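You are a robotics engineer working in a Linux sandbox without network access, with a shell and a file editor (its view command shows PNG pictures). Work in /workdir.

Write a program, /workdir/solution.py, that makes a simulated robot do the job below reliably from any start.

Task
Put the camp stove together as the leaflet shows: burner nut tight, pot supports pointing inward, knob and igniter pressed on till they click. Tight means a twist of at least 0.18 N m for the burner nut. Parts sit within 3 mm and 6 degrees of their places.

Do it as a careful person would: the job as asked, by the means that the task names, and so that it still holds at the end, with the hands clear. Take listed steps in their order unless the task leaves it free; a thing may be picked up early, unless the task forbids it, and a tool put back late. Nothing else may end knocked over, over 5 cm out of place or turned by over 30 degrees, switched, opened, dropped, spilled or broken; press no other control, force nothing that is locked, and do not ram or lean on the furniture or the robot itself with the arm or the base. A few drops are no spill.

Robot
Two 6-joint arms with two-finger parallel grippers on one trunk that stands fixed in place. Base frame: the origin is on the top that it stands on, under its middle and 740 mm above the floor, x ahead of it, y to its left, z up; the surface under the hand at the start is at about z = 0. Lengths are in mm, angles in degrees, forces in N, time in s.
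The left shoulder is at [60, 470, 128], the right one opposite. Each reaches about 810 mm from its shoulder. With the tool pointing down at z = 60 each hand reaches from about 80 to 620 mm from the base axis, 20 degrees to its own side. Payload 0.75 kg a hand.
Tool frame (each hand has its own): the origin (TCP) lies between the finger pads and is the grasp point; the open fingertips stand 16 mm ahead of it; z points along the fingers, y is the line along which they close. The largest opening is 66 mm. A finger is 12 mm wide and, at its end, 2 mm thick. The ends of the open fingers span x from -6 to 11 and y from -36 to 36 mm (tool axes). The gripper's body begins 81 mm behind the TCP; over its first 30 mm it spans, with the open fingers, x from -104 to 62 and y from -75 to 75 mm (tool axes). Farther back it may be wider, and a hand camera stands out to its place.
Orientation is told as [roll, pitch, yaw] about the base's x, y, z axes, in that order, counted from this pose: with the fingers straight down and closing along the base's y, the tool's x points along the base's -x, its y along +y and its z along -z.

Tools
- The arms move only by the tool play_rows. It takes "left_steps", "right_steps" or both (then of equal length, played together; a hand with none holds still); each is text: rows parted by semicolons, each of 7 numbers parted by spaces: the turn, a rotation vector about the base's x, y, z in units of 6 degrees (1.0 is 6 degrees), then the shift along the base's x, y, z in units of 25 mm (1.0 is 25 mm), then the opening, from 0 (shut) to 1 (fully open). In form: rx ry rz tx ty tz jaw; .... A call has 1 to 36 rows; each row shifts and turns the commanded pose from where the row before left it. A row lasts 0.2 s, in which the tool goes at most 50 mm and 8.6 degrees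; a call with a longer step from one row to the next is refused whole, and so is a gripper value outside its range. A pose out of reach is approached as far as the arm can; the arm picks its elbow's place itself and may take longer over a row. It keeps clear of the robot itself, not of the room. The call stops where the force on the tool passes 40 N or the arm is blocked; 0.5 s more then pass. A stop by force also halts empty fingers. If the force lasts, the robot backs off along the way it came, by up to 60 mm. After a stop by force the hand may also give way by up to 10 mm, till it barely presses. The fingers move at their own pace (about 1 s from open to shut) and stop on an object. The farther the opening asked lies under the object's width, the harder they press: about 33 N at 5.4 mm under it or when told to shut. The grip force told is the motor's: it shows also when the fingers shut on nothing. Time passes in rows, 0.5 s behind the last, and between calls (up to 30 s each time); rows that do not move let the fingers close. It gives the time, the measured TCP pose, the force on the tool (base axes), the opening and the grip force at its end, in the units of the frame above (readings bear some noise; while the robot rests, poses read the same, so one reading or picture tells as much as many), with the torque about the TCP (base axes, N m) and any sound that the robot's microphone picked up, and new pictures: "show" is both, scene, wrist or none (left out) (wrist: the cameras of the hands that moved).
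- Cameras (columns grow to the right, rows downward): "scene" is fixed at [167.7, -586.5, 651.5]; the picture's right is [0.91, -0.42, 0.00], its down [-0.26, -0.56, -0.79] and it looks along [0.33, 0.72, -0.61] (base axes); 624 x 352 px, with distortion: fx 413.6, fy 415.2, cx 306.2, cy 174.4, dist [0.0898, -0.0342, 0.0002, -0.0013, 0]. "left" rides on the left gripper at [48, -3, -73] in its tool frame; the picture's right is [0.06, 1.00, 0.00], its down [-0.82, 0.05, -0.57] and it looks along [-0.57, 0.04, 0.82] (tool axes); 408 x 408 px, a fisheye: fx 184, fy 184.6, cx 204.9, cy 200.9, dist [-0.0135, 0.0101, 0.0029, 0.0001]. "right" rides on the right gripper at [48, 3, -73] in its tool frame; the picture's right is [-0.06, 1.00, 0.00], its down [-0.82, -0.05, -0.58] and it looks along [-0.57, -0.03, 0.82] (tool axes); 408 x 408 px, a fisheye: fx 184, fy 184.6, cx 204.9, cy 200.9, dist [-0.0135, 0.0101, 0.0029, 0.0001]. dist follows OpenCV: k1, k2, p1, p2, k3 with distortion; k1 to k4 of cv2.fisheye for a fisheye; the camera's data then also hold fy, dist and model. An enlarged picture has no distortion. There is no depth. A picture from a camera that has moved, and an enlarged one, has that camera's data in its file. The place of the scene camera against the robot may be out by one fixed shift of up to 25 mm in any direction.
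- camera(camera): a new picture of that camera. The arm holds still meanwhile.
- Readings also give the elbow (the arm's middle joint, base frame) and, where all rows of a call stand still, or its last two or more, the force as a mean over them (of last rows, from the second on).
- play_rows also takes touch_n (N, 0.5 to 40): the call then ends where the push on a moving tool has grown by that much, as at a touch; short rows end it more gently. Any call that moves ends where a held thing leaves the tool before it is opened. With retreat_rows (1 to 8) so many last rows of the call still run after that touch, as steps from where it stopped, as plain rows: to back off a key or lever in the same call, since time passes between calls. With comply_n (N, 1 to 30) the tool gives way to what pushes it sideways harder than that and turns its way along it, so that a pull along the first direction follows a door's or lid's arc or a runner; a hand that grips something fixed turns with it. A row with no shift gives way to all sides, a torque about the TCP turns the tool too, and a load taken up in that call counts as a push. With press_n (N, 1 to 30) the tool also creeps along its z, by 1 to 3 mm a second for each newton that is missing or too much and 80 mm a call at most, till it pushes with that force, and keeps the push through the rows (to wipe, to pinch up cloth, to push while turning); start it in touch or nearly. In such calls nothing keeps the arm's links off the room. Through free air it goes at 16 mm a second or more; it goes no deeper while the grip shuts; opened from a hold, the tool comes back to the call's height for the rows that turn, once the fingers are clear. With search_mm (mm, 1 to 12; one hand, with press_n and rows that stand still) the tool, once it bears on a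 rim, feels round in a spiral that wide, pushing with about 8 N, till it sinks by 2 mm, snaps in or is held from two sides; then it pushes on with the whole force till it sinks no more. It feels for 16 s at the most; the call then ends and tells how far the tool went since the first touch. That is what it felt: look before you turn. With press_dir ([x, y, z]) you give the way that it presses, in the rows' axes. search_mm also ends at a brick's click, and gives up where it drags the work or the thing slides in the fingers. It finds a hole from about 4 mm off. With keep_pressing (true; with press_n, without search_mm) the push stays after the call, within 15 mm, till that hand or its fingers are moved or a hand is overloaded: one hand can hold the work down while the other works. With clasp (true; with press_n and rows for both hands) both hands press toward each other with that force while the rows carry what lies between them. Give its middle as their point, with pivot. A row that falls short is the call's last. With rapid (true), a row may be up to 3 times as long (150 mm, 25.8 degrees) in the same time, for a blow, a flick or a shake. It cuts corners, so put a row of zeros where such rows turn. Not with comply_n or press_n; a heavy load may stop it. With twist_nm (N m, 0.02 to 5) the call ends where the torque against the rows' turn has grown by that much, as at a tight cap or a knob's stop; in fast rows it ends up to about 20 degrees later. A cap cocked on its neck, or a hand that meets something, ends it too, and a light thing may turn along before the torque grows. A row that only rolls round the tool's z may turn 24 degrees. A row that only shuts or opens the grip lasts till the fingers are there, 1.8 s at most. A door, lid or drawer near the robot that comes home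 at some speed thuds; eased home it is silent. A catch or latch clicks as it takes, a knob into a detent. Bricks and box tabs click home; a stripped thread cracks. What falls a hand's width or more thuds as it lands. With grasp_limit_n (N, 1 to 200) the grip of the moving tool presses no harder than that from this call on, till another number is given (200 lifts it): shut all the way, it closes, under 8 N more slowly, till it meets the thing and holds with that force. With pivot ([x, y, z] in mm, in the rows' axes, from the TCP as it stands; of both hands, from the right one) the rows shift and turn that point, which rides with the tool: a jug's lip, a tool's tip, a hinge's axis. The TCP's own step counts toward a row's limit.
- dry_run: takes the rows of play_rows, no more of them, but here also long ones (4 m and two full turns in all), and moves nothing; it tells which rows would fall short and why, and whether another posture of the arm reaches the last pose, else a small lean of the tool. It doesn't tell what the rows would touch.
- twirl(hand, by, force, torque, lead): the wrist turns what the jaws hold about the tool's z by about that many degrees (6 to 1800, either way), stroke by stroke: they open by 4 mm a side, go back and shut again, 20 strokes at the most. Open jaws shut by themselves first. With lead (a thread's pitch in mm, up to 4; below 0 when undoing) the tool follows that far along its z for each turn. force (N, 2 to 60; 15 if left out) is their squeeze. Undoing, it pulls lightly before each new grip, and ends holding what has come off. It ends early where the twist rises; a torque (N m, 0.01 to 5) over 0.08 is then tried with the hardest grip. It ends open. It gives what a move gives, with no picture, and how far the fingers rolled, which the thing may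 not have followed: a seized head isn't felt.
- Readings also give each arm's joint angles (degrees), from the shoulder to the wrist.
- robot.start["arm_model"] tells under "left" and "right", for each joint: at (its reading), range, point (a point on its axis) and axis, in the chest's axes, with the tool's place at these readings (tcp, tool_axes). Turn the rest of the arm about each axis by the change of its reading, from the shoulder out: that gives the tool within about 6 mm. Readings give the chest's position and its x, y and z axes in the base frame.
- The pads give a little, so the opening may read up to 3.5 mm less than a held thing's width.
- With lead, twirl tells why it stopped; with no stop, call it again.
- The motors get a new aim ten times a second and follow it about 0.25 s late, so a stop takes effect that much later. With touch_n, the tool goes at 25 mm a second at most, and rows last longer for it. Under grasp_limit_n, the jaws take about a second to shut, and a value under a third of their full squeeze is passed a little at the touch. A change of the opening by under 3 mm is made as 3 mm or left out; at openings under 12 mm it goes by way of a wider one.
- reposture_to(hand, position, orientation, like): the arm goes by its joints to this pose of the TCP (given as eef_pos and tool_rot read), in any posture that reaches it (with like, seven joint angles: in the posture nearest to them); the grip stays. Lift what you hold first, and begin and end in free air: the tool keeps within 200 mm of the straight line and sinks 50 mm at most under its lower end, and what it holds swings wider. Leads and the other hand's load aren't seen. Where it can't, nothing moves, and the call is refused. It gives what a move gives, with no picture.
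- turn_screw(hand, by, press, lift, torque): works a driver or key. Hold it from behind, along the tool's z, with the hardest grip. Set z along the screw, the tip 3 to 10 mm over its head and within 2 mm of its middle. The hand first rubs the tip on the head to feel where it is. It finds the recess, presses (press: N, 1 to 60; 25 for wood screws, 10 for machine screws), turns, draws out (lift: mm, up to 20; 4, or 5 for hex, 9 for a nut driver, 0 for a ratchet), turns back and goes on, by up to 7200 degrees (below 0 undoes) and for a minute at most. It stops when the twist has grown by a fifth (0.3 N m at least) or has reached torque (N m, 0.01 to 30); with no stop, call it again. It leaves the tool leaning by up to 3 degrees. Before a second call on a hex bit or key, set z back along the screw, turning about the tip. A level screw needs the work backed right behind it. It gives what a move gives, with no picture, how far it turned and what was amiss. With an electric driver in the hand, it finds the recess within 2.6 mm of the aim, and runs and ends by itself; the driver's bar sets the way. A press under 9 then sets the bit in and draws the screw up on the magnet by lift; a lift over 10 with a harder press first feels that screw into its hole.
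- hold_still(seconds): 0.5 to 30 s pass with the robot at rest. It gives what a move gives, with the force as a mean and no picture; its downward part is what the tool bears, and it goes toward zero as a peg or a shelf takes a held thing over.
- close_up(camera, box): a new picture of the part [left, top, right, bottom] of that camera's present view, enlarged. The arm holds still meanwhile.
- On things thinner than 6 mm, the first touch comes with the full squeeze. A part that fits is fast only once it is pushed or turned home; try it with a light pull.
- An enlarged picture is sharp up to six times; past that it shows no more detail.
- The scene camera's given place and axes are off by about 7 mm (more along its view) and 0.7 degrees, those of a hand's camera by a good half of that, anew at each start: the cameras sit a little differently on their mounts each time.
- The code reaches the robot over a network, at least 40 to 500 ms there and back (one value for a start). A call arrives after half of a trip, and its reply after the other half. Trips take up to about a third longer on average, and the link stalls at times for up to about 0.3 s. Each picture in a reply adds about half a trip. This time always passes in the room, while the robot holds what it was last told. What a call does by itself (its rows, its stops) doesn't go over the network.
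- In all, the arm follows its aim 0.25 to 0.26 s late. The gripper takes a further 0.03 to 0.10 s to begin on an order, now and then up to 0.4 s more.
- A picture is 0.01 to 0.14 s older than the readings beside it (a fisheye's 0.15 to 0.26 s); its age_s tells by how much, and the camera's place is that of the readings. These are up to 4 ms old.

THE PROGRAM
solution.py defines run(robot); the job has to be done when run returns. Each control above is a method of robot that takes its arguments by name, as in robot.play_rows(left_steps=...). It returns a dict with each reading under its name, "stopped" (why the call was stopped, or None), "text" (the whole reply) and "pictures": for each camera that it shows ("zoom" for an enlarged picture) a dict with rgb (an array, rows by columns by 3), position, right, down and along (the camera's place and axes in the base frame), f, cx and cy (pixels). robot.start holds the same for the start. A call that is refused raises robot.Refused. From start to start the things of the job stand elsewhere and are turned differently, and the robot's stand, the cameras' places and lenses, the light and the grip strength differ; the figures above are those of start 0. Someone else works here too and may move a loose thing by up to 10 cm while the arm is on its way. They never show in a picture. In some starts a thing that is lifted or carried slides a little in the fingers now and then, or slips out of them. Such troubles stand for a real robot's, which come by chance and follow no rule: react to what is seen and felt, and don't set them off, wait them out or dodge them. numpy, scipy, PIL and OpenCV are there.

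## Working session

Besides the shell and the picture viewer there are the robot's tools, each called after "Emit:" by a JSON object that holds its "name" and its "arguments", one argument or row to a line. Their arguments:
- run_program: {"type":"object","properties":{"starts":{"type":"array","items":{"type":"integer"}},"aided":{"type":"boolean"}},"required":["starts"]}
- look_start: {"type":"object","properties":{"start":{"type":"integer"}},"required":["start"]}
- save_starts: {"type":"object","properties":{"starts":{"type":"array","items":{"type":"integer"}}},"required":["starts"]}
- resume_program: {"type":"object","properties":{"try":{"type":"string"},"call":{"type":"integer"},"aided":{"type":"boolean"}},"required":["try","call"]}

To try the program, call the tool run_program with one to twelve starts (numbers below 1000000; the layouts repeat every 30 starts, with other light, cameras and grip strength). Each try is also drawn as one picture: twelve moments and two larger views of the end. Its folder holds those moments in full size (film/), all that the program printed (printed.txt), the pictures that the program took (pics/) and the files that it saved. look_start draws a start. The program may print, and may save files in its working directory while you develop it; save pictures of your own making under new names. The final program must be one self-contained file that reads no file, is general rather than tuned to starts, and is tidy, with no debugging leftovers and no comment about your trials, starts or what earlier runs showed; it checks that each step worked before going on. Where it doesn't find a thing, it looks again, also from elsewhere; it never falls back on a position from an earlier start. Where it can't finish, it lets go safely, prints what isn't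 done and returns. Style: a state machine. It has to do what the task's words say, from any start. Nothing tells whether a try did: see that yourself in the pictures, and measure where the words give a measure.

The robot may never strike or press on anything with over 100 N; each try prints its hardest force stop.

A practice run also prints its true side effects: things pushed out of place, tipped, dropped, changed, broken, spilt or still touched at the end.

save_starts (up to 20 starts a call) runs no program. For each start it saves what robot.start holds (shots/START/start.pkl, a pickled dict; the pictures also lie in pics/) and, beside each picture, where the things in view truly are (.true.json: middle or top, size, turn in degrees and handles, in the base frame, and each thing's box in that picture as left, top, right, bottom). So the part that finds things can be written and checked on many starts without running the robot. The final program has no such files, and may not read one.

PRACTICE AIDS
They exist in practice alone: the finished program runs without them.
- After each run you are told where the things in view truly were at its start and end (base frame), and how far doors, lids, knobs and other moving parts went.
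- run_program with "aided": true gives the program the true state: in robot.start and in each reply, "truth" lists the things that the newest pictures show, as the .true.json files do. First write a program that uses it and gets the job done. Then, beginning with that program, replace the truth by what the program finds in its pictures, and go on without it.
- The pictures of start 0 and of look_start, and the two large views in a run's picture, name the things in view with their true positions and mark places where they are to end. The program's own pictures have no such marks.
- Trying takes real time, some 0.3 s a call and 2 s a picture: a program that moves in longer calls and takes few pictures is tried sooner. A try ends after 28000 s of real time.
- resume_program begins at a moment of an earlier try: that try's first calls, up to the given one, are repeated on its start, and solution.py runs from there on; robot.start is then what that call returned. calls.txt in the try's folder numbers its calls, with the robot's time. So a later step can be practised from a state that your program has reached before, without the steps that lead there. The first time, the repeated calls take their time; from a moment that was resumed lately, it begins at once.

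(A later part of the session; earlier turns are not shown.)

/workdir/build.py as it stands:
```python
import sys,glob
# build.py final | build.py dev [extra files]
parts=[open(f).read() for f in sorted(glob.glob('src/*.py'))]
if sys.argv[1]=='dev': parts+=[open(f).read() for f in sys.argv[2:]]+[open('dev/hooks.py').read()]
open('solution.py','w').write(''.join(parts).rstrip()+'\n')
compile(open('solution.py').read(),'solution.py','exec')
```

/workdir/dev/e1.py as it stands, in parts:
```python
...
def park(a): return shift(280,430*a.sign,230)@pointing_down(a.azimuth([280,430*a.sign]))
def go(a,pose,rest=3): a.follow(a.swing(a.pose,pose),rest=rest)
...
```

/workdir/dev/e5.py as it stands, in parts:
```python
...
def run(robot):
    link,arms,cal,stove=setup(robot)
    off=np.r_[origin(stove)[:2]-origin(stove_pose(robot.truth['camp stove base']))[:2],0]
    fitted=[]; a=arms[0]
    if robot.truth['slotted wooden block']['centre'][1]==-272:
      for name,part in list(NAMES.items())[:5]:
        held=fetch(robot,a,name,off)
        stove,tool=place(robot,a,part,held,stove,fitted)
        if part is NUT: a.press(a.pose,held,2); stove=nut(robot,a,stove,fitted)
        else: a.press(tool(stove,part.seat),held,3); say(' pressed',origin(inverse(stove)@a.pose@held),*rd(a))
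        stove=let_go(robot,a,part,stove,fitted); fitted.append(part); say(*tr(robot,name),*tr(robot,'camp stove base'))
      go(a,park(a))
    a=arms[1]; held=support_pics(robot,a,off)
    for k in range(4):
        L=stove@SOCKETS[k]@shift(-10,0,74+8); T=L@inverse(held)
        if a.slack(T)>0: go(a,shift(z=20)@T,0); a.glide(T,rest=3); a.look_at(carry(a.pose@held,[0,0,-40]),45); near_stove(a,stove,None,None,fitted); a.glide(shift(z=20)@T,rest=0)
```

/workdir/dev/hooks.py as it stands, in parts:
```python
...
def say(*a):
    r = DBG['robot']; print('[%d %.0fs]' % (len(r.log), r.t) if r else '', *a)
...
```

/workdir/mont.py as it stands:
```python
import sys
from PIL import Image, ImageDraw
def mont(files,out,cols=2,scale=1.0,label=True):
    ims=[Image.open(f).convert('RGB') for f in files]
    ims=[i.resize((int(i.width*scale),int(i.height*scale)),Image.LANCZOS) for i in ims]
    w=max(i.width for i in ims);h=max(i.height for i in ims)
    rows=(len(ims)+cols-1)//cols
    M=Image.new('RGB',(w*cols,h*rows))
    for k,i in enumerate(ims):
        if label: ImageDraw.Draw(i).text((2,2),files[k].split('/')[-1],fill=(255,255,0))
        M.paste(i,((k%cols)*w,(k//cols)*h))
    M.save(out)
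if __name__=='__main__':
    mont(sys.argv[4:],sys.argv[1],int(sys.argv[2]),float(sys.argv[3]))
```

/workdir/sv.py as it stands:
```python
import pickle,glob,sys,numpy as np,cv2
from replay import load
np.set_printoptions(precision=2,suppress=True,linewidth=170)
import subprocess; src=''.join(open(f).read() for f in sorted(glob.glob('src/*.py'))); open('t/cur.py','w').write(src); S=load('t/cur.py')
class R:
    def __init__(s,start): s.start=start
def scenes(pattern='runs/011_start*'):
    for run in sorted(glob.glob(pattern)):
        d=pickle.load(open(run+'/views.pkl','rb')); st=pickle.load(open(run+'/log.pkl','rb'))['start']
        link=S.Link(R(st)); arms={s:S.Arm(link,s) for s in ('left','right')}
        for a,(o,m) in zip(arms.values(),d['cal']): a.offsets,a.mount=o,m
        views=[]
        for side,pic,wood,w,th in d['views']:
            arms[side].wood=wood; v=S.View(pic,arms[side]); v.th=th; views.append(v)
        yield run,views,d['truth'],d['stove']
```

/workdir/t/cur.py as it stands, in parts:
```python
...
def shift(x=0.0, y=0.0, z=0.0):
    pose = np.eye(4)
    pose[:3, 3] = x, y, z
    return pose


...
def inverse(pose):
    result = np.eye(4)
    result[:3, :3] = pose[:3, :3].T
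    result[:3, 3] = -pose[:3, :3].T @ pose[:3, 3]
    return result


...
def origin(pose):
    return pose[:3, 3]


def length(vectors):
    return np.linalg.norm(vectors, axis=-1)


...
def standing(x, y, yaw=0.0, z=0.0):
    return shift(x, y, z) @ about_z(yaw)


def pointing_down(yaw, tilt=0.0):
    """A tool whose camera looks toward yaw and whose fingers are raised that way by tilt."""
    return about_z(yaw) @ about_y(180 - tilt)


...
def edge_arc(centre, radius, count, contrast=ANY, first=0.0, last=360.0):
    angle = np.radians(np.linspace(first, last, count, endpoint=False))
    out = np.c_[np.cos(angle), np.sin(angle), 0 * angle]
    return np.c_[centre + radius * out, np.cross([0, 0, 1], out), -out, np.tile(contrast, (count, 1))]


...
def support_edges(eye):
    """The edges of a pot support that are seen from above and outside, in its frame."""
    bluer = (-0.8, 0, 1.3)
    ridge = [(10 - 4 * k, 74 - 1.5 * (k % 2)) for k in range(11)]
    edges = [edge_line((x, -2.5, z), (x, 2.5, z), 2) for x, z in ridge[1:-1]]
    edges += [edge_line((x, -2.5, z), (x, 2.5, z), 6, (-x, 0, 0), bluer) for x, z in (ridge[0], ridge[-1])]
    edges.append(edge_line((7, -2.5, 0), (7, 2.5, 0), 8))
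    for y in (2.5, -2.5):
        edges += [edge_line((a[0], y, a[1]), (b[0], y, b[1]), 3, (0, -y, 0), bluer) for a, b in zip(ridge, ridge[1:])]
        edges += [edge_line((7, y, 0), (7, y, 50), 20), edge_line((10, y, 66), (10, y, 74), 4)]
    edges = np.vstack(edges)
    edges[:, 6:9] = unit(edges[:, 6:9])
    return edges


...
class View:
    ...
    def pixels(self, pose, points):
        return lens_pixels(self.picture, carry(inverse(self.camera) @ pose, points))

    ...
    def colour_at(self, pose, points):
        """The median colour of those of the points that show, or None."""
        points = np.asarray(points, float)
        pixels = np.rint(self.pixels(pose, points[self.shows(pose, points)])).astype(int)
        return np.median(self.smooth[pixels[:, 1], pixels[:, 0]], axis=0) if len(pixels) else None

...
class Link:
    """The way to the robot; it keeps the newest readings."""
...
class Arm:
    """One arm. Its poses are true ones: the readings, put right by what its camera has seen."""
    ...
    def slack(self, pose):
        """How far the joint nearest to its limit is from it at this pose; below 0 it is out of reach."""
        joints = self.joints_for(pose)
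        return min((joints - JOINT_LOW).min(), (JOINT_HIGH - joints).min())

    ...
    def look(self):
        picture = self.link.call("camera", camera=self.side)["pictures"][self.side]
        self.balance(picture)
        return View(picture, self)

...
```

View /workdir/t/a.png

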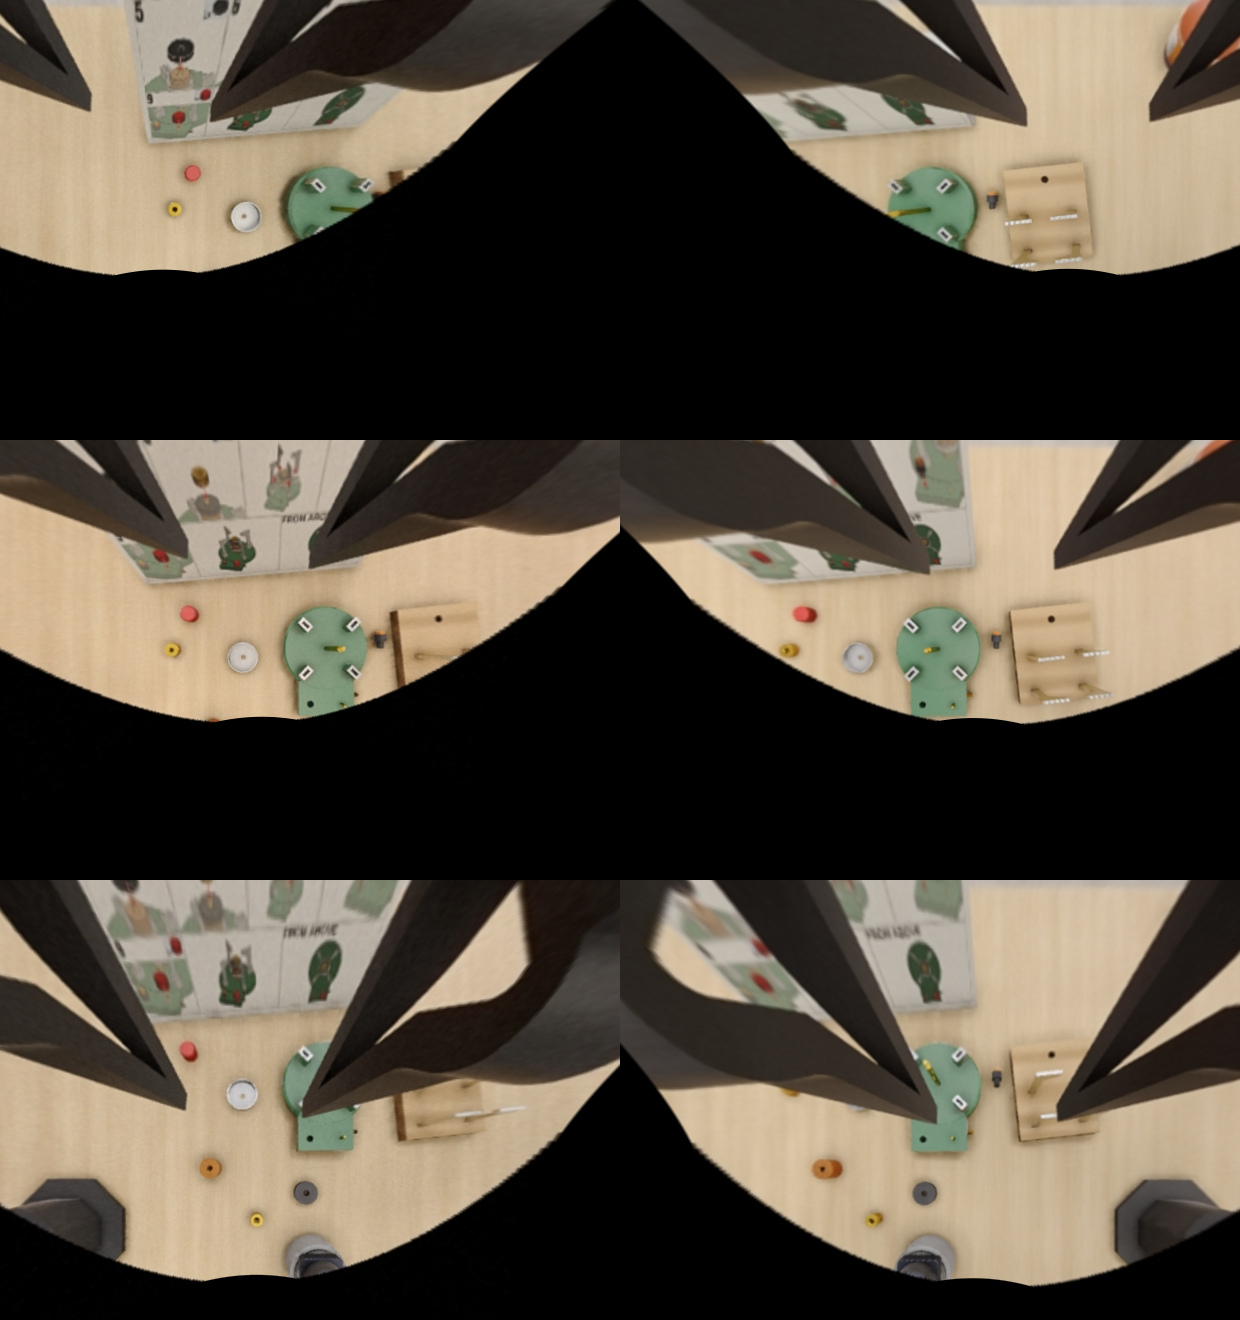

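```bash
cd /workdir && cat > t/m2.py <<'E'
from sv import *
ims=[]; st={}
for run,views,truth,stove in scenes():
    t=[t for t in truth if t['name']=='camp stove base'][0]; off=S.origin(stove)-S.origin(S.standing(*t['centre'][:2],t['yaw'])@S.shift(0,23,0))
    for v in views:
        if v.th is None: continue
        n=v.th['name']; c=np.array(v.th['centre'],float)+off
        st.setdefault(n,[]).append((v,c))
    if run[-2:] in('36','32'): ims+= [v.picture['rgb'][:200,:,::-1] for v in views if v.th is None][3::4]
top=cv2.resize(np.hstack(ims),(1600,200))
rows=[]
for n,l in st.items():
    r=[]
    for v,c in l[::max(1,len(l)//16)][:16]:
        u=v.pixels(np.eye(4),c); im=cv2.getRectSubPix(np.clip(v.colour*200,0,255).astype(np.uint8),(260,260),tuple(map(float,u))); r.append(cv2.resize(im,(100,100),interpolation=cv2.INTER_AREA)[...,::-1])
    r+=[r[0]*0]*(16-len(r)); rows.append(np.hstack(r)); print(n,len(l))
cv2.imwrite('t/a.png',np.vstack([top]+rows))
E
python3 - < t/m2.py
```

```text
wind guard 24
flame disc 18
burner nut 18
red gas knob 16
brass air collar 20
copper burner head 17
push igniter 19
```

View /workdir/t/a.png

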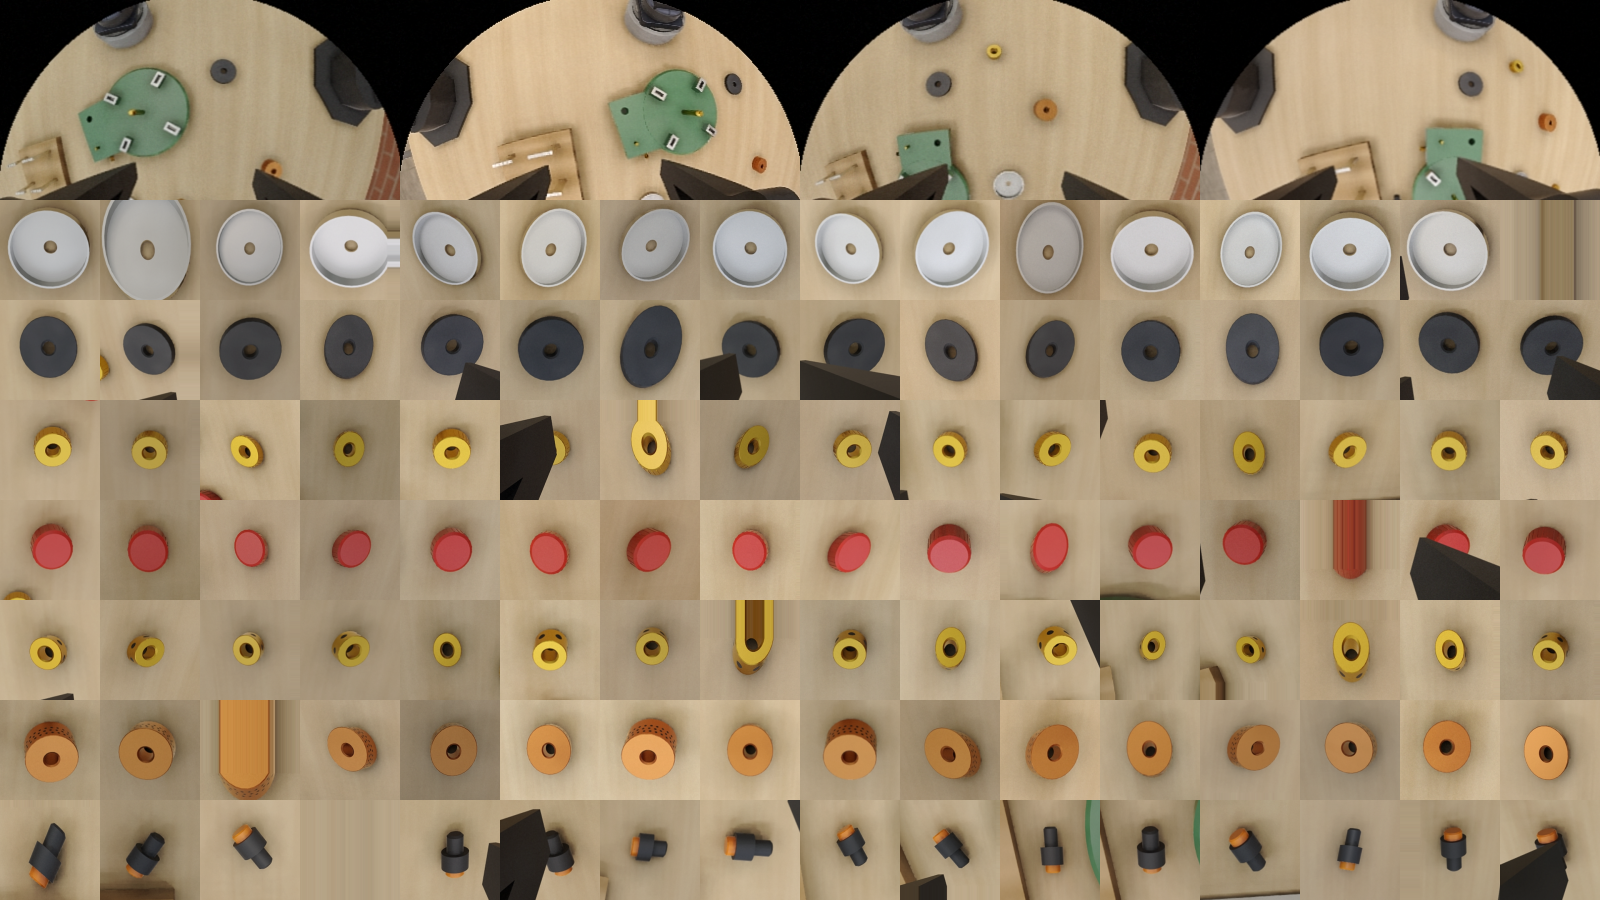

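```bash
cd /workdir && cat > t/m3.py <<'E'
from sv import *
N={'brass air collar':S.COLLAR,'wind guard':S.GUARD,'copper burner head':S.HEAD,'flame disc':S.DISC,'burner nut':S.NUT,'red gas knob':S.KNOB}
st={}
def feat(c):
    L=np.log((c+.03)/(S.TABLE_COLOUR+.03)); return np.array([L[1],L[0]-L[1],L[2]-L[1]])
errs=[]
for run,views,truth,stove in scenes():
    t=[t for t in truth if t['name']=='camp stove base'][0]; W=stove@S.inverse(S.standing(*t['centre'][:2],t['yaw'])@S.shift(0,23,0))
    for v in views:
        if v.th is not None: continue
        def add(n,P,pts):
            u=v.pixels(P,np.array(pts,float))
            if u[:,1].max()<150 and S.length(u-204).max()<185:
                c=v.colour_at(P,pts)
                if c is not None: st.setdefault(n,[]).append(feat(c))
        for t in truth:
            n=t['name']; P=W@S.standing(*t['centre'][:2],t['yaw'])
            if n in N:
                p=N[n]; add(n,P,S.edge_arc((0,0,p.height),p.radius*.72,12)[:,:3]); add('table',P,S.edge_arc((0,0,0),p.radius+20,12)[:,:3])
            if n=='push igniter': add(n,P,[(0,2,18),(0,-4,18),(3,-2,18)]); add('button',P,[(0,-14,14)])
            if n=='camp stove base': add(n,P,S.edge_arc((0,23,21),35,12)[:,:3])
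            if n=='slotted wooden block': add(n,P,S.edge_arc((0,35,20),25,12)[:,:3]); add('hole',P,[(0,58,20)])
            if n=='pot support': add(n,P,[(x,0,79) for x in range(-15,16,3)])
            if n=='leaflet':
                c=v.colour_at(P,[(x,-90,12) for x in range(-190,191,10)])
                if c is not None: st.setdefault(n,[]).append(feat(c))
for n,l in st.items(): l=np.array(l); print('%-22s'%n,len(l),*np.percentile(l,(3,50,97),axis=0).T)
E
python3 - < t/m3.py; cat > t/m4.py <<'E'
from sv import *
ims=[]
for run,views,truth,stove in scenes('runs/011_start3[23]'):
    t=[t for t in truth if t['name']=='camp stove base'][0]; W=stove@S.inverse(S.standing(*t['centre'][:2],t['yaw'])@S.shift(0,23,0))
    t=[t for t in truth if t['name']=='leaflet'][0]; P=W@S.standing(*t['centre'][:2],t['yaw'])
    for v in [v for v in views if v.th is None][1:4:2]:
        im=cv2.resize(v.picture['rgb'],None,fx=2,fy=2,interpolation=cv2.INTER_CUBIC)[...,::-1].copy()
        for z,y,col in ((0,-96,(255,0,0)),(265,0,(0,0,255)),(265,40,(0,200,0)),(265,96,(255,0,255))):
            for u in v.pixels(P,np.array([(x,y,z) for x in range(-210,211,30)],float)): cv2.circle(im,tuple(int(x) for x in u*2),2,col,-1)
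        ims.append(im[200:])
cv2.imwrite('t/a.png',np.vstack([np.hstack(ims[:2]),np.hstack(ims[2:])]))
E
python3 - < t/m4.py
```

```text
flame disc             13 [-0.88 -0.74 -0.65] [-0.13 -0.11 -0.06] [0.16 0.21 0.24]
leaflet                89 [-0.35 -0.12 -0.03] [-0.11 -0.07 -0.05] [0.08 0.11 0.13]
wind guard             19 [-0.16  0.04  0.16] [-0.11 -0.1  -0.07] [0.13 0.17 0.19]
table                  85 [-0.07 -0.02  0.03] [-0.01  0.    0.03] [-0.05 -0.01  0.01]
button                 22 [-0.88 -0.4  -0.15] [-0.06  0.13  0.32] [-0.52 -0.13  0.15]
pot support            66 [-0.35  0.05  0.17] [-0.08 -0.06  0.05] [-0.12  0.11  0.16]
push igniter           21 [-0.98 -0.83 -0.59] [-0.12 -0.08 -0.01] [0.05 0.18 0.23]
brass air collar       20 [-0.38 -0.07  0.05] [0.03 0.05 0.11] [-0.84 -0.57 -0.35]
camp stove base        18 [-0.3  -0.22 -0.16] [-0.45 -0.37 -0.26] [-0.08 -0.01  0.04]
copper burner head     24 [-0.63 -0.29 -0.12] [0.2  0.23 0.38] [-0.49 -0.39 -0.28]
burner nut             14 [-0.23 -0.02  0.15] [0.01 0.04 0.09] [-0.69 -0.53 -0.28]
red gas knob           17 [-0.85 -0.65 -0.52] [0.54 0.64 0.81] [0.03 0.09 0.15]
slotted wooden block   17 [-0.11 -0.05 -0.01] [0.02 0.03 0.05] [-0.08 -0.05 -0.02]
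hole                   20 [-1.47 -0.57 -0.16] [0.04 0.08 0.21] [-0.38 -0.1  -0.06]
```

View /workdir/t/a.png

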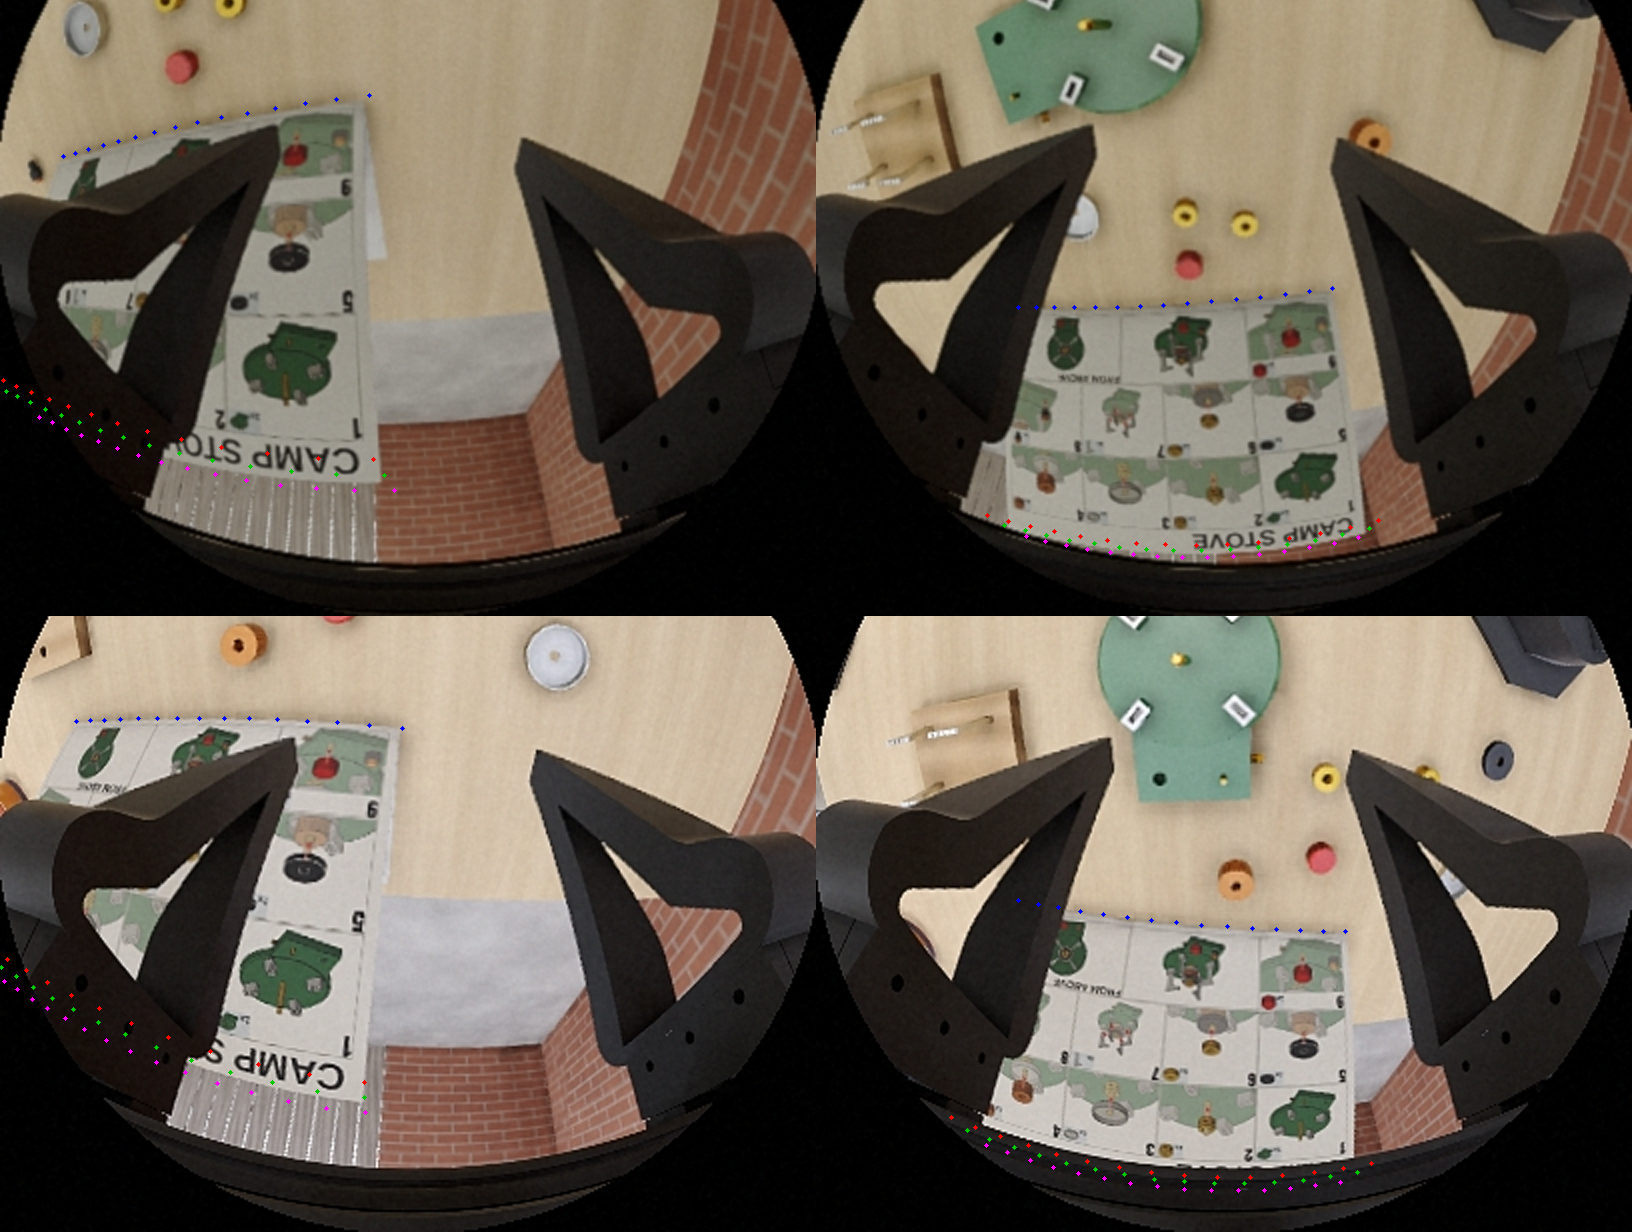

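```bash
cd /workdir && cat > dev/e8.py <<'E'
def run(robot):
    link=Link(robot); arms=[Arm(link,'left'),Arm(link,'right')]
    for a in arms: go(a,park(a))
    a=arms[0]
    for P in (shift(30,250,140)@pointing_down(-97,40),shift(250,100,140)@pointing_down(-158,40)):
        say(a.slack(P)); go(a,P); v=a.look()
        im=cv2.resize(v.picture['rgb'],None,fx=2,fy=2,interpolation=cv2.INTER_CUBIC)[...,::-1].copy()
        for z in (0,50,100,150,200,250,300):
            for u in v.pixels(np.eye(4),edge_arc((0,0,z),50,24)[:,:3]): cv2.circle(im,tuple(int(x) for x in u*2),2,(0,255,0) if z%100 else (0,0,255),-1)
        cv2.imwrite('trunk%d.png'%P[0,3],im)
    go(a,park(a))
E
python3 build.py dev dev/e1.py dev/e8.py
```

```text
(no output)
```

Emit:
{"name": "run_program", "arguments": {
  "starts": [0],
  "aided": true
}}

```text
start 0: the program ran to its end; ended at 26 s after 8 calls; force stops 0; side effects: none; picture: runs/012_start0/film.png
truly, at the start (base frame, mm): camp stove base middle [452.0, 102.0, 43.0], turned -121.0 degrees; brass air collar middle [229.0, 30.0, 9.0], turned 9.0 degrees; wind guard middle [295.0, 286.0, 7.0], turned -124.0 degrees; copper burner head middle [503.0, -64.0, 12.0], turned -4.0 degrees; flame disc middle [203.0, 301.0, 5.0], turned -80.0 degrees; pot support middle [359.0, -166.0, 43.0], turned 93.0 degrees; pot support middle [363.0, -234.0, 43.0], turned -87.0 degrees; pot support middle [424.0, -162.0, 43.0], turned 93.0 degrees; pot support middle [428.0, -230.0, 43.0], turned -87.0 degrees; burner nut middle [534.0, 325.0, 6.0], turned 3.0 degrees; red gas knob middle [480.0, 349.0, 10.0], turned 175.0 degrees; push igniter middle [302.0, -147.0, 10.0], turned 57.0 degrees; slotted wooden block middle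 [426.0, -196.0, 10.0], turned -87.0 degrees
truly, at the end (base frame, mm): camp stove base middle [452.0, 102.0, 43.0], turned -121.0 degrees; brass air collar middle [229.0, 30.0, 9.0], turned 9.0 degrees; wind guard middle [295.0, 286.0, 7.0], turned -124.0 degrees; copper burner head middle [503.0, -64.0, 12.0], turned -4.0 degrees; flame disc middle [203.0, 301.0, 5.0], turned -80.0 degrees; burner nut middle [534.0, 325.0, 6.0], turned 3.0 degrees; red gas knob middle [480.0, 349.0, 10.0], turned 175.0 degrees; push igniter middle [302.0, -147.0, 10.0], turned 57.0 degrees; slotted wooden block middle [426.0, -196.0, 10.0], turned -87.0 degrees
[2 7s] 5.172689707562938
[4 11s] 31.8515073540633
cpu 0 s
```

```bash
cd /workdir && d=$(ls -d runs/* | tail -1); python3 mont.py t/a.png 2 0.8 $d/trunk30.png $d/trunk250.png
```

```text
(no output)
```

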